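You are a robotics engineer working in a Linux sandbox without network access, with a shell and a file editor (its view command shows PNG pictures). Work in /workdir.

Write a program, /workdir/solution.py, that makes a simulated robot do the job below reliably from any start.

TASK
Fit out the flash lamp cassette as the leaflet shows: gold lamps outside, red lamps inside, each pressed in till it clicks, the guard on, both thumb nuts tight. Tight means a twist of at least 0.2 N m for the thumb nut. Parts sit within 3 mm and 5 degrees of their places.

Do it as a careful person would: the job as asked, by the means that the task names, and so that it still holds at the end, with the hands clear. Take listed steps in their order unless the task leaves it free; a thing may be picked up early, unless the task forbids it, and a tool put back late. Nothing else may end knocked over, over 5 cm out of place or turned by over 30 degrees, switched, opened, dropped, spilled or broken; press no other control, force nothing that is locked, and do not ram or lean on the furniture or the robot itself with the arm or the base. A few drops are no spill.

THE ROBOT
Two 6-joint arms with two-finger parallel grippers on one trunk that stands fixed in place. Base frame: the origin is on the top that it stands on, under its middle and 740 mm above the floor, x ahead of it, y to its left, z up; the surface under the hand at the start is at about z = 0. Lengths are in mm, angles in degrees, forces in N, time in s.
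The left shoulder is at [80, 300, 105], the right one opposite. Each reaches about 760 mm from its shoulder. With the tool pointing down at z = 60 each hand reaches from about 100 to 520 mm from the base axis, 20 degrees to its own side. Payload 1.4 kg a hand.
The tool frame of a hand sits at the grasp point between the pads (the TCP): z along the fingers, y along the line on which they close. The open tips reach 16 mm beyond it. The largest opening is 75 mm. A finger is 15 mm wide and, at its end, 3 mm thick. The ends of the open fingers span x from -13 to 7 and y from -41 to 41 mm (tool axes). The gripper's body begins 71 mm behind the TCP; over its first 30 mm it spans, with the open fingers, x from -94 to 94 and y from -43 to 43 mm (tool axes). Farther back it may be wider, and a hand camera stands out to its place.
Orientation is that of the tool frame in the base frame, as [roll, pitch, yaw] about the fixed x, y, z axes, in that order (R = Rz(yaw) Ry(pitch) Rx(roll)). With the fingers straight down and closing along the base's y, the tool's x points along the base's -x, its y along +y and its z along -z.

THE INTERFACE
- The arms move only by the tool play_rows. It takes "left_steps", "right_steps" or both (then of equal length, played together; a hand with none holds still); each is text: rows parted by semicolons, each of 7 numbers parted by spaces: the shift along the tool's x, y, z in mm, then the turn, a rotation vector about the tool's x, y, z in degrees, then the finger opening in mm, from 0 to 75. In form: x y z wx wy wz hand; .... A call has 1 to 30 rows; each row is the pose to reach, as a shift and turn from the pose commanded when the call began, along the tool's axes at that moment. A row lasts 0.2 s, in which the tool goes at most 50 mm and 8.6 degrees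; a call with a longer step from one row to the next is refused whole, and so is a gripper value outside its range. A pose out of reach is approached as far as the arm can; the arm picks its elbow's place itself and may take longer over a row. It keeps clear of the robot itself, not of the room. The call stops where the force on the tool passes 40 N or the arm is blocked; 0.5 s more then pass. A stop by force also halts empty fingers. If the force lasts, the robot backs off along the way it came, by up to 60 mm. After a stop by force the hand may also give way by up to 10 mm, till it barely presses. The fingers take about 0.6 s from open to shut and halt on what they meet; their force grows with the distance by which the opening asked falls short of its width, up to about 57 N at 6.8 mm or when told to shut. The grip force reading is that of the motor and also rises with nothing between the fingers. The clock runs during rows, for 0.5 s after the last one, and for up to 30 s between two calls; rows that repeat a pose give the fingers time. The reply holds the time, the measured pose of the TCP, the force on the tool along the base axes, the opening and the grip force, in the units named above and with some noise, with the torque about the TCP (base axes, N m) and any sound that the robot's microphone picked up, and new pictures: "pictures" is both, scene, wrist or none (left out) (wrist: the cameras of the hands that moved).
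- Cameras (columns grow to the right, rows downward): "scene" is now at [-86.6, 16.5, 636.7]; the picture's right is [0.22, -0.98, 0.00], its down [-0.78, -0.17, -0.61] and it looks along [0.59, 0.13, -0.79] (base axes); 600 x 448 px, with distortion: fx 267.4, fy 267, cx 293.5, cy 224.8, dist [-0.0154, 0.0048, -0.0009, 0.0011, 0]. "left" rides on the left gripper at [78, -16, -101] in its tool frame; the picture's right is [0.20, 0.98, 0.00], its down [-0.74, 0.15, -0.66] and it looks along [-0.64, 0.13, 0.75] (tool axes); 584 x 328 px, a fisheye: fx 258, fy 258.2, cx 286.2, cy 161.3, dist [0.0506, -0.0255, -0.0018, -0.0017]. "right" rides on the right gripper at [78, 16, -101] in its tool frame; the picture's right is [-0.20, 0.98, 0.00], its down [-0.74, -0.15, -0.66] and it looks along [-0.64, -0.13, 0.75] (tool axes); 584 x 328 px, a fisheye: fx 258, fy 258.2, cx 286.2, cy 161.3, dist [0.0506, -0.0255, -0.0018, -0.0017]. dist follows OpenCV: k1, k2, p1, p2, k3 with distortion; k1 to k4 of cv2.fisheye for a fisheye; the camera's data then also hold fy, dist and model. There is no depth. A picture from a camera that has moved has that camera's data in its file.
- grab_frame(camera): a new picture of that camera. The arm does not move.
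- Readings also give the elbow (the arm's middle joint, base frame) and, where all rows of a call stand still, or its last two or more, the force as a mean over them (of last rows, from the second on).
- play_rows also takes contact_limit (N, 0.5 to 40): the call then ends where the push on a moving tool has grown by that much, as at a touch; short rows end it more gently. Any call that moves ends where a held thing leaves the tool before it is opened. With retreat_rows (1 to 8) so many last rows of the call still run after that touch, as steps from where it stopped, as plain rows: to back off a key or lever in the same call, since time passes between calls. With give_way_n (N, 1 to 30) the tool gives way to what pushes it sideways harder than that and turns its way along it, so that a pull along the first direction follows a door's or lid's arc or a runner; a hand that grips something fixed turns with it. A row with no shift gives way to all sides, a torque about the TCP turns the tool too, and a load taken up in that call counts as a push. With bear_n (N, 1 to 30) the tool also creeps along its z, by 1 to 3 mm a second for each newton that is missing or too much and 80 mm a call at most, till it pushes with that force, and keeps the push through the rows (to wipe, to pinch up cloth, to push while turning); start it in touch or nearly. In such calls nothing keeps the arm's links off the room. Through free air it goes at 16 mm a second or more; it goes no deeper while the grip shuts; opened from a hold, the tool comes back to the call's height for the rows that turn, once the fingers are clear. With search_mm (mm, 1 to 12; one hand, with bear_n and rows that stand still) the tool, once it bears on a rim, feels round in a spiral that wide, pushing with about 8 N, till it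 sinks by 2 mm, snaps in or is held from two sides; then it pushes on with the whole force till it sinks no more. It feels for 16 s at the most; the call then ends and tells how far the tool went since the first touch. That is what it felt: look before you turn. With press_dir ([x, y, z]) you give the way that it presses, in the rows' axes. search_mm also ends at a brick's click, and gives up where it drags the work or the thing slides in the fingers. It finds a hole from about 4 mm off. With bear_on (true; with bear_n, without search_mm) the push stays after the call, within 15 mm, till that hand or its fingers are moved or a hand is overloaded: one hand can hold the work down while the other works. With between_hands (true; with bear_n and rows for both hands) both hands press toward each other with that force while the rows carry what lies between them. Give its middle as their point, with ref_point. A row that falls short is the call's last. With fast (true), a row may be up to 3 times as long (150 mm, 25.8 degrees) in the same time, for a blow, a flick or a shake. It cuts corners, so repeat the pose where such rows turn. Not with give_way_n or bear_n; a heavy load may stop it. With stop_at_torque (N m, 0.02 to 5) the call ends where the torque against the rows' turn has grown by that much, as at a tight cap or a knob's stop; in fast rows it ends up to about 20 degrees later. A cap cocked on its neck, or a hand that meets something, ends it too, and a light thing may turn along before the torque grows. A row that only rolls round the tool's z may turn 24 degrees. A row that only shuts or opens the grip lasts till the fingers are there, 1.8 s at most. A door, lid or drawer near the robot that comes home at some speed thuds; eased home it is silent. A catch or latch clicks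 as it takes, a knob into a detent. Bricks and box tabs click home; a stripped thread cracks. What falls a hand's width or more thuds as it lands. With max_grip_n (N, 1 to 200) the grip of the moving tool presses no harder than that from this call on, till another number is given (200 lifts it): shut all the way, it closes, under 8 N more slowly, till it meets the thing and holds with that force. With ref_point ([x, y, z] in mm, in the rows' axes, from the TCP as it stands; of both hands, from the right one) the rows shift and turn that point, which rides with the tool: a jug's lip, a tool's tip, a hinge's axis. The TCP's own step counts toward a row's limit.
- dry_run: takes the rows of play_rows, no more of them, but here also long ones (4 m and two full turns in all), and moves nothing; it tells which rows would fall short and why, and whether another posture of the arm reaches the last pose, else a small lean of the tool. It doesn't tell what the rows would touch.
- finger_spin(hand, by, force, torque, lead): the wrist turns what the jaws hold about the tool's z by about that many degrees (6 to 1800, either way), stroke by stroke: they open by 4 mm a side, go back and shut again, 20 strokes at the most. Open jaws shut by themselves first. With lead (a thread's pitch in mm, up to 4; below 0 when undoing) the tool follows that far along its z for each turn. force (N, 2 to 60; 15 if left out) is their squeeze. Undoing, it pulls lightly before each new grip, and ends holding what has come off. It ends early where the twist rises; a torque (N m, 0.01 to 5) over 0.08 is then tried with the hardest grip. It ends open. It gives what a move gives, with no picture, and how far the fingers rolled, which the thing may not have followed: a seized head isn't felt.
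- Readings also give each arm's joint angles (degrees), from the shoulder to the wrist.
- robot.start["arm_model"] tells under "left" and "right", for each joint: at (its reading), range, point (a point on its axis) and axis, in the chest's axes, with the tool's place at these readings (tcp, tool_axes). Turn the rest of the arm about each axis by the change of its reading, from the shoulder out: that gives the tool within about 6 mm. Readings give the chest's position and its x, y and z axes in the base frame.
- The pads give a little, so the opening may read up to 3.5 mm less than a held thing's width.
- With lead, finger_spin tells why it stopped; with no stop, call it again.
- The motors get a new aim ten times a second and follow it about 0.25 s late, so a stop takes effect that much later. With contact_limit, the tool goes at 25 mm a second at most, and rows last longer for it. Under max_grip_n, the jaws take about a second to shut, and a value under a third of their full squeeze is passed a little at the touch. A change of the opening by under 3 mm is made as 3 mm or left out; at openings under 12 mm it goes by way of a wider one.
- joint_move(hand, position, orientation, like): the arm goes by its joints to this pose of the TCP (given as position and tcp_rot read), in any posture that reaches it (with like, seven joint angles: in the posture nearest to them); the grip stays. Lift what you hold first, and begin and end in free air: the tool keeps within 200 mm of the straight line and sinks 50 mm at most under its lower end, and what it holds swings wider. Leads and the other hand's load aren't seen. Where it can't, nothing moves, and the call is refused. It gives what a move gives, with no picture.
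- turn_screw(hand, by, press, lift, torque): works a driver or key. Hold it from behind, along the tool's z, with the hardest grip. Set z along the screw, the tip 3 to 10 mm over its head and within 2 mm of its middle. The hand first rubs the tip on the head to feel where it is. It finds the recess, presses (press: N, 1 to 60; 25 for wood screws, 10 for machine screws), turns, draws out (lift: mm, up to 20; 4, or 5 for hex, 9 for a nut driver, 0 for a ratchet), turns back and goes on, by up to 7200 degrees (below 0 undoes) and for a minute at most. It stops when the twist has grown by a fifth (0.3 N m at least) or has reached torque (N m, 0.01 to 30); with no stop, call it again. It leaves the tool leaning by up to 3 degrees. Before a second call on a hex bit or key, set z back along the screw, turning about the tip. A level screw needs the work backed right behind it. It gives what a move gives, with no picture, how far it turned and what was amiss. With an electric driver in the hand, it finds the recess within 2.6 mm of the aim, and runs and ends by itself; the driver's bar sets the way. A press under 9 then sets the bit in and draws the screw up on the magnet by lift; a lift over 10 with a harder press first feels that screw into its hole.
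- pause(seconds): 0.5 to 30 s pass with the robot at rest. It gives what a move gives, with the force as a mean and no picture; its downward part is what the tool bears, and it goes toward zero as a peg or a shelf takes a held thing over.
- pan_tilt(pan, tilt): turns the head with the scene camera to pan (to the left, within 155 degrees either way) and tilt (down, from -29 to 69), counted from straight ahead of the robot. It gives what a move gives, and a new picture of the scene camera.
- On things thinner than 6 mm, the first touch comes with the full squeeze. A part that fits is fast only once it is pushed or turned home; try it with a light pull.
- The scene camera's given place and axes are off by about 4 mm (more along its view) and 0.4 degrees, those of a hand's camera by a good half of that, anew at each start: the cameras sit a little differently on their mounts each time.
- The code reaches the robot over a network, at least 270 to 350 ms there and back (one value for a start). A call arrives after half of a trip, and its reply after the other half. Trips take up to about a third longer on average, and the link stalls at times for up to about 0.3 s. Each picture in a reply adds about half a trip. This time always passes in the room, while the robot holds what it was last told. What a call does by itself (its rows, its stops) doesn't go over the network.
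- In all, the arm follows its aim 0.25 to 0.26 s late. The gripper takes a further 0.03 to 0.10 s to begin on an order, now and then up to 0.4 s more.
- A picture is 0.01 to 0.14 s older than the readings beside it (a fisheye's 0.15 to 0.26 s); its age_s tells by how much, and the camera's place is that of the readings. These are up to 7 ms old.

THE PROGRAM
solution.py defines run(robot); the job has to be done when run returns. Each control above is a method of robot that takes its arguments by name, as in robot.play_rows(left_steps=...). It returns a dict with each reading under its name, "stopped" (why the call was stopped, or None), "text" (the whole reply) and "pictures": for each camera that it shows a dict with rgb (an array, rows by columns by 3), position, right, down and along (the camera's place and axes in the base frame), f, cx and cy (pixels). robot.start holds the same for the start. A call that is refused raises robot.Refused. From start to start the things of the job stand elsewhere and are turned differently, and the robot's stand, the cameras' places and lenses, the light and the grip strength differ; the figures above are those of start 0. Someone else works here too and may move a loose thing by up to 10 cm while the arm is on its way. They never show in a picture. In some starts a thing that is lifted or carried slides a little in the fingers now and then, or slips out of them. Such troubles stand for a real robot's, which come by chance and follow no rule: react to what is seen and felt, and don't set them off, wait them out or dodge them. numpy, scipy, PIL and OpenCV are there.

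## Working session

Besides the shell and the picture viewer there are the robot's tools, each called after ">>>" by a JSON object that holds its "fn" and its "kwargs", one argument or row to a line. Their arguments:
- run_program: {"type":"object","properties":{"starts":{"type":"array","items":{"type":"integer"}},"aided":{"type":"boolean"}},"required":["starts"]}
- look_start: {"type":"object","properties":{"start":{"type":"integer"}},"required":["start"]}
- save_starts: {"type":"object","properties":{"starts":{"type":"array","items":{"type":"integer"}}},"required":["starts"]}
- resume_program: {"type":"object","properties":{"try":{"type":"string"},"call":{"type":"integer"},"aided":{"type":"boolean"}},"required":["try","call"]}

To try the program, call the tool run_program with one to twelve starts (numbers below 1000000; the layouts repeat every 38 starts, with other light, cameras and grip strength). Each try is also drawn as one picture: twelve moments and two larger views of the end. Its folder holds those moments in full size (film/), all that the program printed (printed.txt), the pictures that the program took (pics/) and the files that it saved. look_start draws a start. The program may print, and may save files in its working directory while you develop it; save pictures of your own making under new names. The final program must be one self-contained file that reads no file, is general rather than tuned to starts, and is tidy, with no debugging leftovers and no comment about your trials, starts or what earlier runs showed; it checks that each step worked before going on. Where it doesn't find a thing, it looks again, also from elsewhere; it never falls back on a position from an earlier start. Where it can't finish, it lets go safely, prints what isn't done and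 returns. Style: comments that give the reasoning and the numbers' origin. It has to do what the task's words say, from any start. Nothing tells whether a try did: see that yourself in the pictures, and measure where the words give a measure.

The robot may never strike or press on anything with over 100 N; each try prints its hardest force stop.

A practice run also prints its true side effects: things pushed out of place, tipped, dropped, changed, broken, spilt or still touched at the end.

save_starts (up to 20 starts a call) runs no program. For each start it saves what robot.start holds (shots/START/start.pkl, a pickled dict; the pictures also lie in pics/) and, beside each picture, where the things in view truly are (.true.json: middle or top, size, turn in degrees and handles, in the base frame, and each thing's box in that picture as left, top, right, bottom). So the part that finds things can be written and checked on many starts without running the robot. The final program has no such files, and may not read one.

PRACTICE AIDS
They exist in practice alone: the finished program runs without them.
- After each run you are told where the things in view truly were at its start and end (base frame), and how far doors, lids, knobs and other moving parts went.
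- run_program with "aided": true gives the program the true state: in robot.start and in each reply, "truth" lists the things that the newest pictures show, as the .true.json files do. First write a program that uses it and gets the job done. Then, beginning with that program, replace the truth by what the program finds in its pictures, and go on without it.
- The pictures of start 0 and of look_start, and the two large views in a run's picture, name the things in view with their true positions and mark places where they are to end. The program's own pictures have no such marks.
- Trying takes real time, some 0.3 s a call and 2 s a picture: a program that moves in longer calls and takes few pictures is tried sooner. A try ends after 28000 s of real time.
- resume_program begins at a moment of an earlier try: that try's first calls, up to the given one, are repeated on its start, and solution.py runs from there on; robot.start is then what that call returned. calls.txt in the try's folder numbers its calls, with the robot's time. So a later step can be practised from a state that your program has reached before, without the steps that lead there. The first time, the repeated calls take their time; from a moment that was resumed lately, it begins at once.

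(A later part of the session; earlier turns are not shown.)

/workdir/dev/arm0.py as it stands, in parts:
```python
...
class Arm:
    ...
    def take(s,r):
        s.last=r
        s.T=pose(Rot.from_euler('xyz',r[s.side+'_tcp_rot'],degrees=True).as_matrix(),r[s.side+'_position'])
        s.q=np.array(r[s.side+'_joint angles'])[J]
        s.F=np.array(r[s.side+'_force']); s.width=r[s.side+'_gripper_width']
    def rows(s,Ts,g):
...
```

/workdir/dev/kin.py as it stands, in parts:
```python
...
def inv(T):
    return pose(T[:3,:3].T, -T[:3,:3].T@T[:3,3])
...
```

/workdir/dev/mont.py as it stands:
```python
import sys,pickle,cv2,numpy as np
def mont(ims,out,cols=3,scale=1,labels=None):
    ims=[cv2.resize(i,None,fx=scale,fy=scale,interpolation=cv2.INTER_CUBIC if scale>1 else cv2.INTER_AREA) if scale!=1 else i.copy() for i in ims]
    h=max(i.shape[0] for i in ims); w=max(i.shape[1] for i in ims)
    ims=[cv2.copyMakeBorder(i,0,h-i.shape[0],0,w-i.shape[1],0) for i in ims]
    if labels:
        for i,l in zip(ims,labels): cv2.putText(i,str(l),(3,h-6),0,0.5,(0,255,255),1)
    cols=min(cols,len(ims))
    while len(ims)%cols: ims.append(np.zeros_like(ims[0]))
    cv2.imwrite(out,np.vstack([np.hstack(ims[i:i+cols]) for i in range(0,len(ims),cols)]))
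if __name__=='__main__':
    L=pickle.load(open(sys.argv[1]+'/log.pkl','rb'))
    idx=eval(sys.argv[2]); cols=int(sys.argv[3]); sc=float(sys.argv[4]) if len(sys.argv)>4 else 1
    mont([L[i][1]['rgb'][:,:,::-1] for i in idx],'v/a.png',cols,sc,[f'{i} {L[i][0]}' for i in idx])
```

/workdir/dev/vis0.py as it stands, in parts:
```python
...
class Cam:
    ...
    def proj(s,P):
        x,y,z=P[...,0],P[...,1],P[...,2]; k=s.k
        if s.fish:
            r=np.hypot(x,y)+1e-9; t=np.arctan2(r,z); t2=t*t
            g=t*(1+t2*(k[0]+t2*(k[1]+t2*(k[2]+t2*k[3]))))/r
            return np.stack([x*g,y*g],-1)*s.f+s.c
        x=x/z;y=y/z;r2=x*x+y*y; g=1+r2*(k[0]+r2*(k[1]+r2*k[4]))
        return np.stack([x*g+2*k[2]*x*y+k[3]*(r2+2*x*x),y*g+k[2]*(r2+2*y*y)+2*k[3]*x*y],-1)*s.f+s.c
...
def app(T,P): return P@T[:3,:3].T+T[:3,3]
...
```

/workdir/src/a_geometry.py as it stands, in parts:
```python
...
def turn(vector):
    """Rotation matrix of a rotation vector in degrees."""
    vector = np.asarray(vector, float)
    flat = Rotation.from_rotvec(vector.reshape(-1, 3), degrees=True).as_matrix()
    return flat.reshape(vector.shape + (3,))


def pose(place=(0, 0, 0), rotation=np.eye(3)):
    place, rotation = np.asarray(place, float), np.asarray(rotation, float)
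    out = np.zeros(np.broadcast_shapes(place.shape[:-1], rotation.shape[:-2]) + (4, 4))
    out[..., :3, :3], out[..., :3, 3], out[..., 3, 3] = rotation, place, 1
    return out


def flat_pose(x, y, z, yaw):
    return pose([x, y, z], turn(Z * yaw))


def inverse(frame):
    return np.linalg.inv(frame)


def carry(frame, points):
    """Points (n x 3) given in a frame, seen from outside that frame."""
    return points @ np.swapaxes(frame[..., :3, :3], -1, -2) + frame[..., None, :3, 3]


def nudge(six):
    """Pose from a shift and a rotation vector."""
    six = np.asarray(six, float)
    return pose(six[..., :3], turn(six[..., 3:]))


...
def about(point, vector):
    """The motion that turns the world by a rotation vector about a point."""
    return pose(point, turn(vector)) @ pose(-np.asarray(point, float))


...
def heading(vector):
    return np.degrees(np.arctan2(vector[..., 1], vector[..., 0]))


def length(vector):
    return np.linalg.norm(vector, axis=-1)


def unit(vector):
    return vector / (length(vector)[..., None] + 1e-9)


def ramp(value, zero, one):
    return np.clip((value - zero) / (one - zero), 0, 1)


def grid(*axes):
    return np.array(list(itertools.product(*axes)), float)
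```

View /workdir/v/a.png

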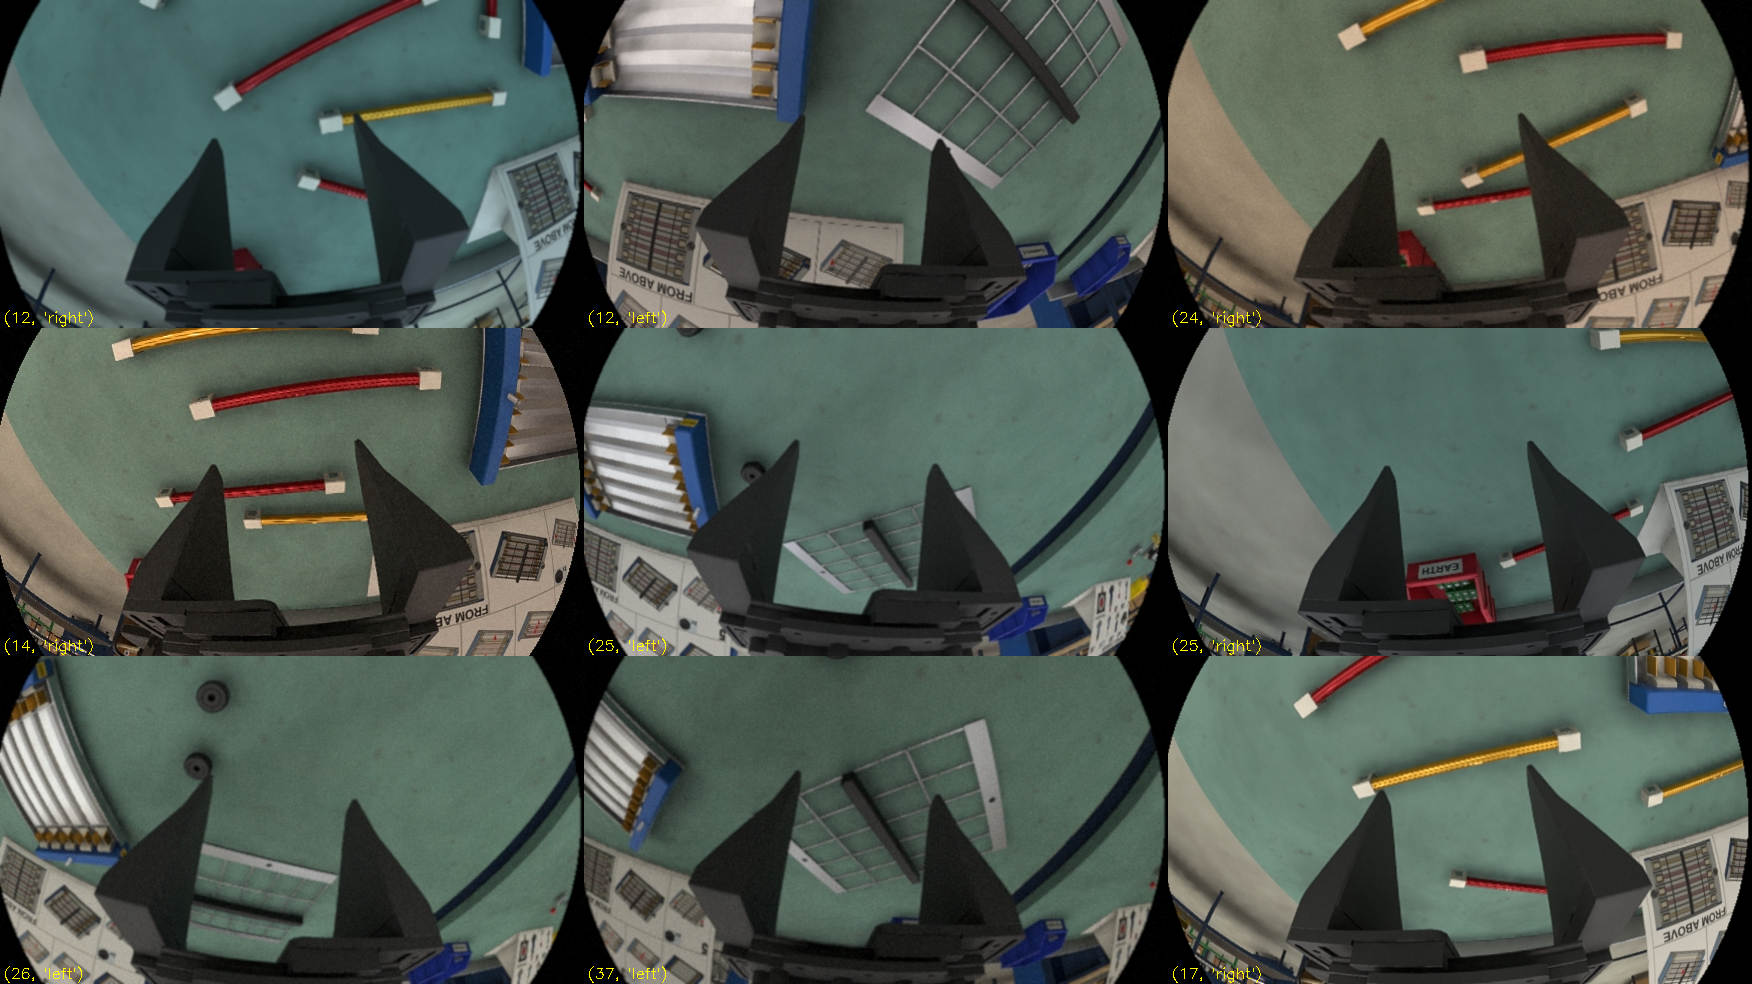

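```bash
cd /workdir && cat > src/b_shapes.py <<'E'


# ---------------------------------------------------------------- the parts' shapes
# Sizes were measured from the hand cameras' pictures. In every part's own frame
# x runs along the lamps and z is up; z = 0 is its underside, for a lamp its axis.

SLOT_PITCH = 38.0
SEAT_Z = 24.0           # axis of a lamp that has clicked in
BAR_TOP = 40.5          # the blue end bars, on which the guard lies
STUD_X, STUD_TOP = 125.0, 54.0
LAMP_HALF, CAP_X, CAP_HALF_WIDTH, CAP_HALF_HEIGHT, TUBE_RADIUS = 108.0, 88.0, 8.0, 9.0, 5.25
STRIP_TOP, HANDLE_HALF, HANDLE_TOP = 1.5, 6.0, 20.0
NUT_RADIUS, NUT_TOP, COLLAR_TOP = 13.5, 18.0, 8.0
TIP = 16.0              # the fingers reach this far beyond the TCP
ENDS = (-1, 1)


def box(xs, ys, zs, round_off=0.0):
    """Corners of a box, or points on one with rounded edges."""
    if not round_off:
        return grid(xs, ys, zs)
    core = grid(*[(min(span) + round_off, max(span) - round_off) for span in (xs, ys, zs)])
    ball = grid(*[(-1, 0, 1)] * 3)
    return (core[:, None] + round_off * unit(ball)).reshape(-1, 3)


def drum(radius, zs, x=0.0, sides=20):
    angles = np.linspace(0, 2 * np.pi, sides, endpoint=False)
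    return np.array([(x + radius * np.cos(a), radius * np.sin(a), z) for a in angles for z in zs])


class Shape:
    """Convex pieces, each with the colour class it shows. Pieces of class "" only hide others."""

    def __init__(self, pieces):
        self.colours = np.array([colour for colour, _ in pieces])
        planes, edges = [], []
        for number, (colour, points) in enumerate(pieces):
            hull = ConvexHull(points)
            planes.append(np.unique(hull.equations.round(5), axis=0))
            for face, neighbours in enumerate(hull.neighbors if colour else ()):
                for other in neighbours[neighbours > face]:
                    normals = hull.equations[[face, other], :3]
                    if normals[0] @ normals[1] < 0.9999:
                        ends = np.intersect1d(hull.simplices[face], hull.simplices[other])
                        edges.append([*points[ends], *normals, [number] * 3])
        self.first_plane = np.cumsum([0] + [len(p) for p in planes[:-1]])
        self.planes = np.concatenate(planes)
        self.edges = np.array(edges).reshape(-1, 5, 3)

    def outline(self, eye, spacing):
        """Points on the pieces' outlines as seen from the eye, `spacing` radians apart,
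        with the outward direction and the piece's number at each."""
        start, end, one, two, piece = self.edges.transpose(1, 0, 2)
        on_rim = ((eye - start) * one).sum(1) * ((eye - start) * two).sum(1) < 0
        sight = (start + end) / 2 - eye
        seen_length = on_rim * length(np.cross(end - start, sight)) / length(sight) ** 2
        marks = np.cumsum(seen_length)
        steps = np.arange(spacing / 2, marks[-1], spacing)
        edge = np.searchsorted(marks, steps)
        along = (start - end)[edge]
        points = end[edge] + along * ((marks[edge] - steps) / seen_length[edge])[:, None]
        outward = unit(np.cross(along, points - eye))
        outward *= np.sign((outward * (one + two)[edge]).sum(1))[:, None]
        return points, outward, piece[edge, 0].astype(int)

    def hit(self, eye, points):
        """What the rays from the eye through the points meet first: how far on
        (1 is at the point, inf is nothing) and its colour class."""
        slope = (points - eye).astype(np.float32) @ self.planes[:, :3].T.astype(np.float32)
        slope[np.abs(slope) < 1e-6] = 1e-6
        cross = -(self.planes @ np.append(eye, 1)).astype(np.float32) / slope
        enter = np.maximum.reduceat(np.where(slope < 0, cross, 0), self.first_plane, axis=1)
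        leave = np.minimum.reduceat(np.where(slope > 0, cross, np.inf), self.first_plane, axis=1)
        depth = np.where(leave > enter, enter, np.inf)
        return depth.min(1), self.colours[depth.argmin(1)]


def cassette_shape():
    pieces = [("", box((-135, 135), (-103, 103), (-9, 4)))]
    for end in ENDS:
        pieces.append(("blue", box((115 * end, 135 * end), (-104, 104), (-9, BAR_TOP), 2.8)))
        pieces.append(("", drum(3, (BAR_TOP, STUD_TOP), STUD_X * end, 8)))
        pieces.append(("", box((-115, 115), (102 * end, 104 * end), (0, 30))))
        for y in SLOT_PITCH * np.arange(-2, 3):
            pieces.append(("", box((86 * end, 114 * end), (y - 12, y + 12), (0, 15.3))))
            pieces.append(("", box((109 * end, 114 * end), (y - 11, y + 11), (0, 26))))
            for side in ENDS:
                leaf = box((90 * end, 106 * end), (y + 8.6 * side, y + 11.1 * side), (15.3, 25.2))
                pieces.append(("gold", leaf))
    return Shape(pieces)


def lamp_shape(colour):
    tube = drum(TUBE_RADIUS, (-CAP_X, CAP_X), sides=16)[:, ::-1]
    caps = [box((CAP_X * end, LAMP_HALF * end), (-CAP_HALF_WIDTH, CAP_HALF_WIDTH),
                (-CAP_HALF_HEIGHT, CAP_HALF_HEIGHT)) for end in ENDS]
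    return Shape([(colour, tube)] + [("pale", cap) for cap in caps])


def guard_shape():
    pieces = [("dark", box((-HANDLE_HALF, HANDLE_HALF), (-98, 98), (4, HANDLE_TOP)))]
    for end in ENDS:
        pieces.append(("pale", box((115 * end, 135 * end), (-98, 98), (0, STRIP_TOP))))
        pieces.append(("hole", drum(3.6, (STRIP_TOP, STRIP_TOP + 0.1), STUD_X * end, 12)))
        pieces.append(("", box((60 * end - 1, 60 * end + 1), (-96, 96), (2, 4))))
    for y in SLOT_PITCH * np.arange(-2.5, 3):
        pieces.append(("", box((-115, 115), (y - 1, y + 1), (0, 2))))
    return Shape(pieces)


def nut_shape():
    return Shape([("dark", drum(NUT_RADIUS, (COLLAR_TOP, NUT_TOP), sides=24)),
                  ("", drum(7, (0, COLLAR_TOP), sides=10))])


def finger_shape(side):
    """One finger, in the tool's axes, with its inner face at y = 0. Its tip is exact, to
    find the camera's place by; the rest, and the gripper's body, only mask the picture."""
    def slab(*levels):
        return np.concatenate([grid((back, front), (inner * side, outer * side), [z])
                               for z, back, front, inner, outer in levels])
    return Shape([("dark", slab(*FINGER_TIP)),
                  ("", slab((-8, -28, 8, -0.5, 9.5), (-30, -48, 9, -0.5, 20))),
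                  ("", slab((-30, -48, 9, -0.5, 20), (-47, -68, 10, -0.5, 34), (-75, -96, 11, -0.5, 34))),
                  ("", slab((-57, -96, 13, -75, 36), (-110, -96, 13, -75, 36)))])


FINGER_TIP = [(TIP, -6, 5.5, 0, 2.5), (-8, -26, 6.5, 0, 7.5)]
SHAPES = {"cassette": cassette_shape(), "red": lamp_shape("red"), "gold": lamp_shape("gold"),
          "guard": guard_shape(), "nut": nut_shape()}
FINGERS = {side: finger_shape(side) for side in ENDS}
E
cat > dev/t16.py <<'E'
import pickle,sys,cv2,numpy as np,json
sys.path.insert(0,'dev')
from vis0 import *
np.set_printoptions(precision=2,suppress=True,linewidth=220)
for st in (14,6):
  L=pickle.load(open(f'runs/004_start{st}/log.pkl','rb'))
  acc=[]
  for l in L[::8]:
    c=Cam(l[1]); xs,ys=np.meshgrid(np.arange(100,620,8.),np.arange(-450,450,8.)); P=app(inv(c.T),np.c_[xs.ravel(),ys.ravel(),0*xs.ravel()])
    uv=c.proj(P); ok=(uv[:,0]>0)&(uv[:,0]<583)&(uv[:,1]>0)&(uv[:,1]<260)&(np.hypot(*(uv-c.c).T)<280); uv=uv[ok].astype(int)
    a=cv2.blur(c.rgb.astype(np.float32),(3,3))[uv[:,1],uv[:,0]]+1; l_=np.log(a); g=l_[:,1]-(l_[:,0]+l_[:,2])/2
    m=(g>.1)&(g<.35)&(np.abs(l_[:,0]-l_[:,2])<.6)&(a[:,1]>45); r=np.hypot(*(uv-c.c).T)
    t=np.median(a[m],0); print(st,t,np.log(t[1]/t[0]).round(3),np.log(t[1]/t[2]).round(3),m.mean().round(2),[int(np.median(a[m&(r>=k)&(r<k+50),1])) if (m&(r>=k)&(r<k+50)).sum()>10 else 0 for k in range(0,300,50)], 'finger',c.rgb[225:235,135:150].mean((0,1)))
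E
python3 dev/t16.py
```

```text
14 [ 83.22 102.33  91.  ] 0.207 0.117 0.48 [96, 103, 102, 101, 101, 103] finger [45.75 44.64 43.02]
14 [77.33 96.89 85.89] 0.225 0.121 0.52 [92, 100, 98, 94, 97, 89] finger [56.71 55.4  54.11]
14 [77.22 94.89 84.44] 0.206 0.117 0.47 [88, 84, 86, 89, 96, 99] finger [52.4  51.27 49.96]
14 [ 87.56 108.11  96.  ] 0.211 0.119 0.48 [0, 102, 99, 104, 110, 113] finger [62.09 61.11 59.53]
14 [ 95.33 110.11  92.78] 0.144 0.171 0.47 [0, 101, 115, 115, 105, 109] finger [73.   76.01 65.93]
14 [ 94.33 108.83  91.89] 0.143 0.169 0.43 [97, 111, 106, 109, 112, 124] finger [122.25 111.33  97.87]
14 [83.33 96.33 81.22] 0.145 0.171 0.48 [95, 103, 95, 93, 93, 95] finger [123.06 110.25  97.78]
14 [80.67 92.67 78.  ] 0.139 0.172 0.38 [93, 90, 102, 101, 84, 93] finger [121.67 109.01  96.73]
6 [72.89 92.22 84.33] 0.235 0.089 0.42 [91, 93, 95, 71, 89, 89] finger [37.21 37.63 37.33]
6 [75.56 95.89 87.56] 0.238 0.091 0.4 [0, 90, 91, 100, 95, 99] finger [43.09 43.39 42.81]
6 [ 85.11 106.67  97.44] 0.226 0.09 0.55 [114, 108, 90, 106, 106, 112] finger [25.79 27.99 26.14]
6 [69.44 88.22 80.22] 0.239 0.095 0.36 [82, 88, 95, 93, 85, 88] finger [18.48 19.65 18.77]
6 [72.56 89.89 78.89] 0.214 0.131 0.53 [87, 91, 74, 88, 89, 95] finger [145.57 138.36 128.64]
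6 [76.11 93.56 82.11] 0.206 0.13 0.53 [74, 93, 90, 94, 95, 94] finger [68.01 75.79 69.09]
6 [ 85.67 104.56  92.33] 0.199 0.124 0.45 [103, 103, 98, 106, 104, 106] finger [132.92 116.03 104.15]
6 [77.   95.33 83.44] 0.214 0.133 0.58 [75, 87, 87, 95, 97, 109] finger [122.39  99.37  90.29]
```

```bash
cd /workdir && cat > src/c_vision.py <<'E'


# ---------------------------------------------------------------- pictures

TABLE_RGB = np.array([80.0, 100.0, 89.0])   # the green top in a camera without a cast


class View:
    """One picture: its lens, its colour classes and, as a function of the filter's
    state, the camera's pose. `masks` are (shape, pose in the camera's axes) of the hand."""

    def __init__(self, picture, camera, state, masks=(), table=TABLE_RGB):
        self.camera, self.masks = camera, masks
        self.rgb = picture["rgb"].astype(np.float32)
        self.focal = np.array([picture["f"], picture["fy"]])
        self.middle = np.array([picture["cx"], picture["cy"]])
        self.dist, self.fisheye = picture["dist"], picture["model"] == "fisheye"
        self.usable = self._usable_pixels()
        self.table = self._table_colour(camera(state), table)
        self.classes = self._classes(cv2.GaussianBlur(self.rgb, (0, 0), 0.6) * TABLE_RGB / self.table)

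    def pixels(self, points):
        """Picture positions of points given in the camera's axes (OpenCV's two lens models)."""
        side, depth, k = points[..., :2], points[..., 2], self.dist
        if self.fisheye:
            angle = np.arctan2(length(side), depth)
            a2 = np.minimum(angle, 1.4) ** 2
            spot = unit(side) * (angle * (1 + a2 * (k[0] + a2 * (k[1] + a2 * (k[2] + a2 * k[3])))))[..., None]
        else:
            spot = np.clip(side / np.maximum(depth, 1)[..., None], -2, 2)
            r2 = (spot ** 2).sum(-1, keepdims=True)
            skew = np.array([k[3], k[2]])
            spot = spot * (1 + r2 * (k[0] + r2 * (k[1] + r2 * k[4])) + 2 * (spot @ skew)[..., None]) + r2 * skew
        return spot * self.focal + self.middle

    @staticmethod
    def sample(image, pixels):
        return map_coordinates(image, [pixels[..., 1], pixels[..., 0]], order=1)

    def _usable_pixels(self):
        """All but the rim, the fisheye's black corners and what the hand covers."""
        rows, columns = np.indices(self.rgb.shape[:2])
        usable = np.zeros(rows.shape, np.float32)
        usable[3:-3, 3:-3] = 1
        if self.fisheye:
            usable[np.hypot(columns - self.middle[0], rows - self.middle[1]) > 280] = 0
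        for shape, frame in self.masks:
            for points in shape.pieces:
                # Straight edges bend in a fisheye, so their middles are projected too.
                middles = ((points[:, None] + points) / 2).reshape(-1, 3)
                outline = cv2.convexHull(self.pixels(carry(frame, middles)).round().astype(np.int32))
                cv2.fillConvexPoly(usable, outline, 0)
        return usable

    def _table_colour(self, camera, otherwise):
        """Cast and exposure differ, so the greenish pixels that fall on the table set the white."""
        spots = self.pixels(carry(inverse(camera), grid(range(100, 620, 12), range(-450, 560, 12), [0])))
        spots = spots[self.sample(self.usable, spots) > 0.5].astype(int)
        colours = cv2.blur(self.rgb, (5, 5))[spots[:, 1], spots[:, 0]] + 1
        red, green, blue = np.log(colours).T
        excess = green - (red + blue) / 2       # 0.16 on the table under any cast, near 0 on grey
        on_table = (excess > 0.11) & (excess < 0.3) & (np.abs(red - blue) < 0.6) & (colours[:, 1] > 50)
        return np.median(colours[on_table], axis=0) if on_table.sum() > 100 else otherwise

    @staticmethod
    def _classes(rgb):
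        """How well each pixel fits each colour class, from 0 to 1. The limits lie between the
        parts' colours: log(G/R), log(G/B) is (0.2, 0.1) on the table, (-1.5, -0.1) on a red
        lamp, (-0.3, 1.2) on brass or a gold lamp, (0.6, -0.6) on a bar and about 0 on grey."""
        red, green, blue = np.moveaxis(np.log(rgb + 8), -1, 0)
        level = rgb.mean(-1) / TABLE_RGB.mean()
        out = {"blue": ramp(blue - red, 0.35, 0.8) * ramp(blue - green, 0.05, 0.3),
               "gold": ramp(green - blue, 0.2, 0.6) * ramp(red - green, 0.9, 0.6) * ramp(red - blue, 0.1, 0.4),
               "red": ramp(red - green, 0.1, 0.6) * ramp(green - blue, 0.6, 0.3)}
        plain = 1 - np.maximum.reduce(list(out.values()))
        out["table"] = plain * ramp(green - red, 0.07, 0.15) * ramp(level, 0.4, 0.55) * ramp(level, 1.8, 1.5)
        out["dark"] = plain * ramp(level, 0.85, 0.55) * (1 - out["table"])
        out["pale"] = plain * ramp(level, 0.6, 0.9) * (1 - out["table"])
        out["hole"] = 1 - out["pale"]
        return out

    def edges(self, spots, outward, colours, reach):
        """Seek, within `reach` pixels along each outward direction, where the colour class ends.
        Gives the distances and which of them were found."""
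        steps = np.arange(-reach - 1.5, reach + 1.6, 0.5)
        lines = spots[:, None] + outward[:, None] * steps[:, None]
        profile = np.zeros(lines.shape[:2])
        for colour in set(colours):
            profile[colours == colour] = self.sample(self.classes[colour], lines[colours == colour])
        usable = self.sample(self.usable, lines)
        drop = (profile[:, :-6] - profile[:, 6:]) * usable[:, 3:-3]
        best = (drop - 0.2 * np.abs(steps[3:-3]) / reach).argmax(1)
        distance = steps[3:-3][best]
        # To a fraction of a pixel, the edge is where the colour is half way between its sides.
        across = np.arange(-2, 2.1, 0.5)
        for _ in range(2):
            lines = spots[:, None] + outward[:, None] * (distance[:, None] + across)[..., None]
            rgb = np.stack([self.sample(self.rgb[..., c], lines) for c in range(3)], -1)
            rgb -= rgb[:, -1:]
            inner = np.clip((rgb * rgb[:, :1]).sum(2) / ((rgb[:, :1] ** 2).sum(2) + 1e-6), 0, 1)
            distance = distance + np.clip(0.25 * (inner[:, 1:] + inner[:, :-1]).sum(1) - 2, -1, 1)
        return distance, drop[np.arange(len(best)), best] > 0.4

    def plan_view(self, camera, xs, ys, z, colour):
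        """A colour class laid on a level plane: 1 for it, -1 against it, 0 where unseen."""
        points = np.stack(np.broadcast_arrays(xs[:, None], ys[None], float(z)), -1)
        spots = self.pixels(carry(inverse(camera), points)).astype(np.float32)
        evidence = ((2 * self.classes[colour] - 1) * self.usable).astype(np.float32)
        return cv2.remap(evidence, spots[..., 0], spots[..., 1], cv2.INTER_LINEAR)


def mirrored(xs, ys):
    return np.unique(np.concatenate([grid(xs, ys) * signs for signs in grid(ENDS, ENDS)]), axis=0)


def circle(radius, count):
    return drum(radius, [0], sides=count)[:, :2]


def lamp_pattern(colour):
    return [(0.35, colour, 1, mirrored(range(6, 84, 12), [0])),
            (0.30, "pale", 5, mirrored((93, 98, 103), [0])),
            (0.20, "table", 0, mirrored(range(10, 80, 20), [14])),
            (0.15, "table", 0, mirrored([124], (0, 6)))]


# What a part looks like from above: (weight, colour class, height, spots). A weight below
# zero wants the class absent. The weights of a pattern add up to 1, a perfect score.
PATTERNS = {
    "red": lamp_pattern("red"),
    "gold": lamp_pattern("gold"),
    "cassette": [(0.30, "blue", 38, mirrored((119, 131), range(10, 80, 15))),
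                 (0.20, "blue", 38, mirrored((119, 125, 131), (90, 99))),
                 (-0.15, "blue", 38, mirrored((119, 125, 131), (112, 120))),
                 (-0.15, "blue", 42, mirrored((108, 142), range(10, 100, 20))),
                 (-0.20, "table", 20, mirrored(range(10, 80, 20), range(10, 100, 20)))],
    "guard": [(0.30, "dark", 15, mirrored([0], range(6, 95, 11))),
              (0.35, "pale", 1, mirrored((119, 131), range(10, 95, 14))),
              (0.20, "table", 1, mirrored((32, 85, 105), (0, 38, 76))),
              (0.15, "table", 1, np.concatenate([mirrored([143], range(10, 95, 28)), mirrored((0, 125), [112])]))],
    "nut": [(0.5, "dark", 14, np.concatenate([circle(5, 4), circle(10, 8)])),
            (0.5, "table", 14, circle(24, 16))],
}


def search(view, camera, kind, level, low, high, count=1, step=3.0):
    """The best matches of a part's pattern between two corners, its frame at height `level`,
    as (score, pose), best first."""
    pattern = PATTERNS[kind]
    radius = max(length(spots).max() for *_, spots in pattern)
    rim = int(radius / step) + 1
    xs, ys = (np.arange(low[i] - rim * step, high[i] + rim * step, step) for i in (0, 1))
    layers = [view.plan_view(camera, xs, ys, level + z, colour) * (weight / len(spots))
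              for weight, colour, z, spots in pattern]
    rows, columns = len(xs) - 2 * rim, len(ys) - 2 * rim
    best, best_yaw = np.full((rows, columns), -1, np.float32), np.zeros((rows, columns))
    for yaw in [0] if kind == "nut" else np.arange(0, 180, 2.0):
        score = np.zeros_like(best)
        for layer, (*_, spots) in zip(layers, pattern):
            for i, j in (spots @ turn(Z * yaw)[:2, :2].T / step).round().astype(int) + rim:
                score += layer[i:i + rows, j:j + columns]
        best_yaw[score > best] = yaw
        best = np.maximum(best, score)
    found = []
    for _ in range(count):
        i, j = np.unravel_index(best.argmax(), best.shape)
        found.append((float(best[i, j]), flat_pose(xs[i + rim], ys[j + rim], level, best_yaw[i, j])))
        # Strike out the weaker matches of the same part: those centred on its outline.
        spots = grid(xs[rim:rim + rows], ys[rim:rim + columns], [level])
        near = np.abs(carry(inverse(found[-1][1]), spots)[:, :2]) < (max(radius, 24), 20)
        best[near.all(1).reshape(best.shape)] = -1
    return found
E
python3 - <<'E'
import re
p='/workdir/src/b_shapes.py'; s=open(p).read()
s=s.replace("""        planes, edges = [], []
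""","""        self.pieces = [points for _, points in pieces]
        planes, edges = [], []
""")
open(p,'w').write(s)
E
cat > src/d_linkage.py <<'E'


# ---------------------------------------------------------------- an arm's geometry

class Linkage:
    """One arm as robot.start["arm_model"] gives it: base turn, three parallel pitch joints,
    wrist yaw and roll. (The model's third joint is locked.)"""

    JOINTS = [0, 1, 3, 4, 5, 6]
    SQUARE = np.array([0.0, 0, 90, 0, 90, 0])    # upper arm upright, all beyond it level

    def __init__(self, start, side):
        model, chest = start["arm_model"][side], np.array(start["chest position"], float)
        self.limits, self.at, self.points, axes = (
            np.array(model[key], float)[self.JOINTS] for key in ("range", "at", "point", "axis"))
        self.points, self.axes = self.points + chest, unit(axes)
        self.tool = pose(model["tcp"] + chest, Rotation.from_matrix(np.array(model["tool_axes"]).T).as_matrix())
        # Restate the model in the square posture, where all axes lie along the base frame's.
        points, axes = self.joint_lines(self.SQUARE)
        tool = self.forward(self.SQUARE)
        self.at, self.points, self.axes = self.SQUARE, points, axes.round()
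        self.tool = pose(tool[:3, 3], tool[:3, :3].round())
        self.foot = points[0] * (1, 1, 0)
        self.points[:5, 1], self.points[4:, 2] = self.foot[1], points[3, 2]
        self.points[5], self.points[2, 0] = self.points[4], points[1, 0]
        self.shoulder, self.upper, self.fore, self.link = np.diff(
            [self.foot, *self.points[1:5]], axis=0)[:, ::2]
        self.hand = (self.tool[:3, 3] - self.points[4]) @ self.tool[:3, :3]

    def _motions(self, angles):
        motions = [np.eye(4)]
        for point, axis, angle in zip(self.points, self.axes, np.moveaxis(angles - self.at, -1, 0)):
            motions.append(motions[-1] @ about(point, np.multiply.outer(angle, axis)))
        return motions

    def forward(self, angles):
        return self._motions(angles)[-1] @ self.tool

    def joint_lines(self, angles):
        motions = np.array(self._motions(angles)[:6])
        return (carry(motions, self.points[:, None])[:, 0],
                (motions[:, :3, :3] @ self.axes[..., None])[..., 0])

    def solve(self, tool):
        """Joint angles for tool poses, elbow up; not numbers where out of reach."""
        axes = tool[..., :3, :3]
        wrist = tool[..., :3, 3] - axes @ self.hand - self.foot
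        out = unit(wrist * (1, 1, 0))
        fingers = axes[..., 2]
        swing = np.arcsin(np.clip((fingers * np.cross(Z, out)).sum(-1), -1, 1))
        dip = np.arctan2(-fingers[..., 2], (fingers * out).sum(-1))
        ahead = length(wrist[..., :2]) - self.link[0] * np.cos(dip) - self.shoulder[0]
        above = wrist[..., 2] + self.link[0] * np.sin(dip) - self.shoulder[1]
        span, upper, fore = np.hypot(ahead, above), length(self.upper), length(self.fore)
        with np.errstate(invalid="ignore"):
            shoulder = np.arctan2(ahead, above) - np.arccos((upper ** 2 + span ** 2 - fore ** 2) / (2 * upper * span))
            elbow = np.arccos((span ** 2 - upper ** 2 - fore ** 2) / (2 * upper * fore))
        elbow = elbow + np.arctan2(self.fore[1], self.fore[0]) - np.pi / 2
        back = out * np.sin(dip)[..., None] + np.multiply.outer(np.cos(dip), Z)
        roll = np.arctan2((axes[..., 1] * back).sum(-1), -(axes[..., 0] * back).sum(-1))
        angles = np.stack([np.radians(heading(out)), shoulder, elbow, dip - shoulder - elbow, swing, roll], -1)
        return self.SQUARE + np.degrees(angles) * self.axes.sum(1)

    def room(self, angles):
        """Degrees left to the nearest joint limit."""
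        return np.nan_to_num(np.minimum(angles - self.limits[:, 0], self.limits[:, 1] - angles).min(-1), nan=-99)

    def weight_torques(self, angles):
        """Rough torque of the links' weight about each joint in N m, to which the sag is proportional."""
        points, axes = self.joint_lines(angles)
        hand = carry(self.forward(angles), np.array([[-25, 0, -80]]))[0]
        masses = [(1, 1.4, points[1:3].mean(0)), (2, 1.0, points[2:4].mean(0)),
                  (3, 0.45, points[3:5].mean(0)), (4, 0.4, points[5]), (5, 0.75, hand)]
        return sum(np.where(np.arange(6) <= joint, (np.cross(at - points, -Z) * axes).sum(1), 0) * kg * 0.0098
                   for joint, kg, at in masses)
E
cat > dev/lib.py <<'E'
import glob,pickle,json,sys,time
sys.path.insert(0,'/workdir/dev')
_src=''.join(open(f).read() for f in sorted(glob.glob('/workdir/src/[a-y]_*.py')))
open('/workdir/v/_lib.py','w').write(_src)
exec(compile(_src,'/workdir/v/_lib.py','exec'))
from mont import mont
np.set_printoptions(precision=2,suppress=True,linewidth=220)
def shot(s): return pickle.load(open(f'/workdir/shots/{s}/start.pkl','rb'))
def truth(s):
    t={}
    for c in ['scene','left','right']:
        for th in json.load(open(f'/workdir/shots/{s}/pics/000_{c}.true.json'))['things']: t[(th['name'],tuple(th['centre']))]=th
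    return list(t.values())
def given(p): return pose(p['position'],Rotation.from_matrix(np.array([p['right'],p['down'],p['along']]).T).as_matrix())
E
cat > dev/t17.py <<'E'
exec(open('/workdir/dev/lib.py').read())
for s in (0,25):
  d=shot(s)
  for side in ('left','right'):
    k=Linkage(d,side); print(k.axes.sum(1),k.foot,k.shoulder,k.upper,k.fore,k.link,k.hand,k.limits.T)
    T=pose(d[side+'_position'],Rotation.from_euler('xyz',d[side+'_tcp_rot'],degrees=True).as_matrix())
    print(k.solve(T),np.array(d[side+'_joint angles'])[k.JOINTS],k.weight_torques(k.solve(T)))
    q=np.random.default_rng(0).uniform([-90,0,40,-30,50,-100],[90,50,120,80,130,100],(1000,6)); print(np.nanmedian(np.abs(k.solve(k.forward(q))-q),0), np.percentile(np.abs(k.solve(k.forward(q))-q),90))
E
python3 dev/t17.py
```

```text
[-1.  1.  1.  1.  1. -1.] [ 60.  299.9   0. ] [ 20. 105.] [  0.   264.07] [245.    59.95] [74.06  0.  ] [ 44.01   0.02 166.25] [[-148.  -88.    2.  -88.    2. -118.]
 [ 173.  118.  175.   88.  178.  118.]]
[ 0.38 25.55 75.9  79.74 89.79  0.28] [ 0.4 25.7 75.7 79.8 89.8  0.3] [ 0.    8.7   5.01 -0.17  0.   -0.  ]
[0. 0. 0. 0. 0. 0.] 7.913811828075272e-11
[ 1.  1.  1.  1. -1.  1.] [  60.  -300.1    0. ] [ 20. 105.] [  0.   264.09] [244.92  59.94] [74.02  0.  ] [ 43.96   0.03 166.32] [[-148.  -88.    2.  -88.    2. -118.]
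 [ 173.  118.  175.   88.  178.  118.]]
[ 0.38 26.24 73.34 82.02 89.69  0.28] [ 0.4 26.2 73.4 82.  89.7  0.3] [ 0.    8.77  4.99 -0.18  0.   -0.  ]
[0. 0. 0. 0. 0. 0.] 7.91651189047116e-11
[-1.  1.  1.  1.  1. -1.] [ 59.8 299.9   0. ] [ 20.02 105.  ] [  0.   264.08] [244.95  60.  ] [73.99  0.  ] [ 44.01   0.05 166.34] [[-148.  -88.    2.  -88.    2. -118.]
 [ 173.  118.  175.   88.  178.  118.]]
[-46.58   4.17 102.44  73.73  90.5  -46.38] [-46.6   4.1 102.5  73.7  90.5 -46.4] [ 0.    5.7   5.08 -0.11 -0.11  0.  ]
[0. 0. 0. 0. 0. 0.] 7.916369781924008e-11
[ 1.  1.  1.  1. -1.  1.] [  59.8 -300.1    0. ] [ 20. 105.] [  0.   264.04] [244.96  60.01] [73.99  0.  ] [ 44.    -0.01 166.28] [[-148.  -88.    2.  -88.    2. -118.]
 [ 173.  118.  175.   88.  178.  118.]]
[ 0.42 26.3  73.28 82.02 89.79  0.42] [ 0.4 26.3 73.3 82.1 89.8  0.4] [ 0.    8.77  4.99 -0.19  0.   -0.  ]
[0. 0. 0. 0. 0. 0.] 7.915144095704822e-11
```

```bash
cd /workdir && python3 - <<'E'
p='/workdir/src/c_vision.py'; s=open(p).read()
s=s.replace('''        """Seek, within `reach` pixels along each outward direction, where the colour class ends.
        Gives the distances and which of them were found."""
        steps = np.arange(-reach - 1.5, reach + 1.6, 0.5)
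''','''        """Seek where each spot's colour class ends, within its reach in pixels along its outward
        direction. Gives the distances and which of them were found."""
        most = np.ceil(reach.max(initial=1))
        steps = np.arange(-most - 1.5, most + 1.6, 0.5)
''')
s=s.replace('''        usable = self.sample(self.usable, lines)
        drop = (profile[:, :-6] - profile[:, 6:]) * usable[:, 3:-3]
        best = (drop - 0.2 * np.abs(steps[3:-3]) / reach).argmax(1)
''','''        away = np.abs(steps[3:-3]) / reach[:, None]
        drop = (profile[:, :-6] - profile[:, 6:]) * (away <= 1)
        best = (drop - 0.2 * away).argmax(1)
''')
open(p,'w').write(s)
E
cat > src/e_filter.py <<'E'


# ---------------------------------------------------------------- the filter

class Filter:
    """Mean and covariance of all that is estimated, in blocks of numbers."""

    def __init__(self):
        self.x, self.cov = np.zeros(0), np.zeros((0, 0))

    def add(self, spread, mean=0.0):
        block = slice(len(self.x), len(self.x) + len(spread))
        self.x = np.append(self.x, np.broadcast_to(mean, len(spread)))
        self.cov = np.pad(self.cov, (0, len(spread)))
        self.loosen(block, spread)
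        return block

    def loosen(self, block, spread, keep=1.0):
        """Keep a share of what is known of a block, and add new doubt."""
        self.x[block] *= keep
        self.cov[block] *= keep
        self.cov[:, block] *= keep
        self.cov[block, block] += np.diag(np.square(spread))

    @staticmethod
    def linearise(function, x):
        """A pose that depends on the state, and how a change of the state nudges it."""
        poses = function(x + 0.01 * np.eye(len(x) + 1, len(x), -1))
        return poses[0], gap(poses[0], poses[1:]).T / 0.01

    def solve(self, x, rows, misses):
        """One Gauss-Newton step from x: the state that best fits the prior and
        misses + rows @ change = 0 (unit noise), and its covariance."""
        information = rows.T @ rows
        cov = self.cov @ np.linalg.inv(np.eye(len(x)) + information @ self.cov)
        return self.x + cov @ (information @ (x - self.x) - rows.T @ misses), (cov + cov.T) / 2


class Thing:
    """A part and its estimated pose, on the table or riding on a holder (an arm or another part)."""

    def __init__(self, estimate, kind, shape=None):
        self.estimate, self.kind, self.shape = estimate, kind, shape or SHAPES[kind]
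        self.block = estimate.add(np.zeros(6))
        self.frame = self.holder = None

    def put(self, frame, spread, holder=None):
        """Set its pose, in the holder's frame if it has one, and the doubt about that pose."""
        self.frame, self.holder = frame, holder
        self.estimate.loosen(self.block, spread, keep=0)

    def doubt(self, spread):
        self.estimate.loosen(self.block, spread)

    def local(self, x=None):
        return self.frame @ nudge((self.estimate.x if x is None else x)[..., self.block])

    def at(self, x=None):
        return self.holder.at(x) @ self.local(x) if self.holder else self.local(x)


def visible_outline(view, thing, others, x):
    """The points of a thing's outline that the picture should show as colour edges:
    the points, their pixels, the outward directions there and the colour classes."""
    camera = view.camera(x)
    frame = inverse(camera) @ thing.at(x)
    eye = inverse(frame)[:3, 3]
    pixel = 1 / view.focal[0]
    points, outward, piece = thing.shape.outline(eye, 3 * pixel)
    outward = outward * (length(points - eye) * pixel)[:, None]     # now about a pixel long
    colours = thing.shape.colours[piece]
    probes = np.concatenate([points - 1.5 * outward, points + 2.5 * outward])
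    depth, colour = thing.shape.hit(eye, probes)
    for other in others:
        into = inverse(other.at(x)) @ thing.at(x)
        other_depth, other_colour = other.shape.hit(carry(into, eye[None])[0], carry(into, probes))
        colour, depth = np.where(other_depth < depth, other_colour, colour), np.minimum(other_depth, depth)
    (inner, outer), outer_depth = np.split(colour, 2), depth[len(points):]
    seen = (inner == colours) & (outer_depth > 0.98) & ((outer != colours) | np.isinf(outer_depth))
    spots = view.pixels(carry(frame, points))
    across = unit(view.pixels(carry(frame, points + outward)) - spots)
    # Seen at a slant, the outward direction is no longer square to the edge; make it so.
    along = unit(view.pixels(carry(frame, points + np.cross(unit(points - eye), outward))) - spots)
    across = unit(across - along * (across * along).sum(1, keepdims=True))
    if thing.kind != "finger":
        seen &= np.minimum(*(view.sample(view.usable, spots + 3 * side * across) for side in ENDS)) > 0.9
    return points[seen], spots[seen], across[seen], colours[seen]


def edge_rows(view, thing, points, across, x):
    """Where outline points fall in the picture at state x, and how a change of the state
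    moves them across their edges."""
    frame, by_state = Filter.linearise(lambda s: inverse(view.camera(s)) @ thing.at(s), x)
    spots = view.pixels(carry(frame @ nudge(0.01 * np.eye(7, 6, -1)), points))
    return spots[0], ((spots[1:] - spots[0]) * across).sum(2).T / 0.01 @ by_state


def match(estimate, view, things, scenery, hints=()):
    """Fit the things' outlines to a picture's edges and update the filter with those that fit.
    `scenery` may hide them. `hints` are (thing, pose) where a search found a thing; the fit
    then starts from there. Gives the things that fitted."""
    x = estimate.x.copy()
    for _ in range(3 if hints else 0):
        rows, misses = [], []
        for thing, found in hints:
            frame, by_state = estimate.linearise(lambda s: inverse(view.camera(s)) @ thing.at(s), x)
            miss = gap(inverse(view.camera(estimate.x)) @ found, frame)
            rows.append(by_state[[0, 1, 5]] / 2)    # a search tells x, y and yaw, to 2 mm and 2 degrees
            misses.append(miss[[0, 1, 5]] / 2)
        x = estimate.solve(x, np.concatenate(rows), np.concatenate(misses))[0]
    shares, cov = {}, estimate.cov
    for most in (10, 6, 3, 2):
        pairs = []
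        for thing in things:
            others = [other for other in {*things, *scenery} if other is not thing and other.kind != "finger"]
            points, spots, across, colours = visible_outline(view, thing, others, x)
            rows = edge_rows(view, thing, points, across, x)[1]
            doubt = np.sqrt(np.maximum((rows @ estimate.cov * rows).sum(1), 0))
            distance, found = view.edges(spots, across, colours, np.minimum(2 + 2.5 * doubt, most))
            shares[thing] = (found & (np.abs(distance) < 1.2)).sum() / max(len(found), 12)
            pairs.append((thing, points[found], across[found], (spots + across * distance[:, None])[found]))
            thing.seen = (spots, across, colours, distance, found, points, shares[thing])  # DEV
        for _ in range(2):
            all_rows, all_misses = [], []
            for thing, points, across, targets in pairs:
                spots, rows = edge_rows(view, thing, points, across, x)
                misses = ((spots - targets) * across).sum(1)
                # Neighbouring points err alike: a thing's points count as 30 good to 0.5 pixels.
                # Far ones count less, as they may belong to some other edge.
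                weight = 1 / (0.5 * np.sqrt(max(len(points) / 30, 1) * (1 + (3 * misses / most) ** 2)))
                all_rows.append(rows * weight[:, None])
                all_misses.append(misses * weight)
            x, cov = estimate.solve(x, np.concatenate(all_rows), np.concatenate(all_misses))
    good = [thing for thing in things if shares[thing] >= 0.5]
    if len(good) == len(things):
        estimate.x, estimate.cov = x, cov
    elif good:
        return match(estimate, view, good, {*things, *scenery}, [hint for hint in hints if hint[0] in good])
    return good
E
cat > src/f_arm.py <<'E'


# ---------------------------------------------------------------- an arm

# The hand cameras' usual places in the tool's axes: shift and rotation vector.
MOUNTS = {"left": (78.27, -16.11, -100.57, -34.34, -27.97, 74.70),
          "right": (78.04, 16.29, -100.92, -29.51, -36.26, 96.82)}
SLACK = np.array([0.6, 0.6, 0.6, 0.15, 0.15, 0.15])     # what the error model leaves unexplained


class ArmErrors:
    """Where an arm's tool and camera truly are, given its readings."""

    def __init__(self, start, side, estimate):
        self.side, self.estimate, self.linkage = side, estimate, Linkage(start, side)
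        self.offsets = estimate.add([3, 3, 3, 4, 3, 3])
        self.sag = estimate.add([0, 0.04, 0.05, 0.3, 0.3, 0], [0, 0.05, 0.05, 0.45, 0.45, 0])   # degrees per N m
        self.play = estimate.add([0.06], -0.1)      # the base joint's link trails its motor
        self.stand = estimate.add([8, 4, 3, 0.6, 0.8, 0])
        self.mount = estimate.add([2, 2, 2, 0.25, 0.25, 0.25])
        self.slack = estimate.add(SLACK)
        self.fingers = [Thing(estimate, "finger", FINGERS[end]) for end in ENDS]
        self.angles, self.table = None, TABLE_RGB

    def note(self, reply, pull=0.0):
        """Take a reply's readings. `pull` is the way the base joint is being drawn, from -1 to 1."""
        self.read = pose(reply[self.side + "_position"],
                         Rotation.from_euler("xyz", reply[self.side + "_tcp_rot"], degrees=True).as_matrix())
        self.width, self.pull = reply[self.side + "_gripper_width"], pull
        angles = self.linkage.solve(self.read)
        if self.angles is not None:
            keep = np.exp(-length(angles - self.angles) / 60)
            self.estimate.loosen(self.slack, SLACK * np.sqrt(1 - keep ** 2), keep)
        self.angles, self.torques = angles, self.linkage.weight_torques(angles)
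        for end, finger in zip(ENDS, self.fingers):
            finger.put(pose(Y * end * self.width / 2), np.zeros(6), self)

    def _stand(self, x):
        return pose(self.linkage.foot) @ nudge(x[..., self.stand]) @ pose(-self.linkage.foot)

    def _joint_errors(self, x, torques):
        return x[..., self.offsets] + x[..., self.sag] * torques + x[..., self.play] * self.pull * np.eye(6)[0]

    def at(self, x=None):
        """The tool's true pose now."""
        x = self.estimate.x if x is None else x
        tool = self.linkage.forward(self.angles + self._joint_errors(x, self.torques))
        return self._stand(x) @ tool @ nudge(x[..., self.slack])

    def camera(self, x):
        return self.at(x) @ nudge(MOUNTS[self.side]) @ nudge(x[..., self.mount])

    def view(self, picture):
        x = self.estimate.x
        into_camera = inverse(self.camera(x))
        view = View(picture, self.camera, x, [(f.shape, into_camera @ f.at()) for f in self.fingers], self.table)
        self.table = view.table
        self.estimate.loosen(self.slack, SLACK / 4)
        return view
E
cat > dev/draw.py <<'E'
def draw(view,things,scale=2):
    im=cv2.resize((255*(view.rgb[:,:,::-1]/255)**.75).astype(np.uint8),None,fx=scale,fy=scale,interpolation=cv2.INTER_CUBIC)
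    for t in things:
        if not hasattr(t,'seen'): continue
        spots,across,colours,distance,found,_,share=t.seen
        for s,d,f in zip(spots,distance,found):
            cv2.circle(im,tuple((((s+.5)*scale-.5)*16).round().astype(int)),14,(0,255,0) if f and abs(d)<1.2 else (0,0,255),-1,cv2.LINE_AA,4)
    cv2.putText(im,' '.join('%s %.2f/%d'%(t.kind[:4],t.seen[-1],len(t.seen[0])) for t in things if hasattr(t,'seen')),(5,16),0,.5,(0,255,255),1)
    return im
E
echo "exec(open('/workdir/dev/draw.py').read())" >> dev/lib.py
cat > dev/t18.py <<'E'
exec(open('/workdir/dev/lib.py').read())
# class maps and fingers in start pictures
ims=[]
for s,side in ((12,'right'),(24,'right'),(12,'left'),(37,'left')):
    d=shot(s); F=Filter(); a=ArmErrors(d,side,F); a.note(d); t0=time.time(); v=a.view(d['pictures'][side]); t1=time.time()
    print(match(F,v,a.fingers,[]).__len__(),F.x[a.mount],v.table,t1-t0,time.time()-t1)
    col={'table':(0,120,0),'blue':(255,0,0),'gold':(0,220,255),'red':(0,0,255),'pale':(255,255,255),'dark':(120,0,120)}
    im=sum(v.classes[k][...,None]*np.array(c) for k,c in col.items())*(0.5+.5*v.usable[...,None])
    ims+=[draw(v,a.fingers,1.5),cv2.resize(np.clip(im,0,255).astype(np.uint8),None,fx=1.5,fy=1.5)]
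mont(ims,'v/a.png',2)
E
python3 dev/t18.py
```

```text
2 [ 0.95 -2.45  2.38 -0.04  0.02 -0.09] [ 73.   109.32 107.6 ] 0.04035449028015137 0.0313410758972168
2 [ 2.05 -1.98 -0.   -0.07  0.06  0.07] [ 94.4  107.24  87.8 ] 0.058469295501708984 0.05834078788757324
2 [-0.76 -1.9  -2.59 -0.1   0.01  0.02] [80.44 97.56 87.04] 0.021496295928955078 0.028161287307739258
2 [ 0.89 -2.03 -0.34 -0.09  0.06  0.14] [72.68 89.92 78.84] 0.019933462142944336 0.02690601348876953
```

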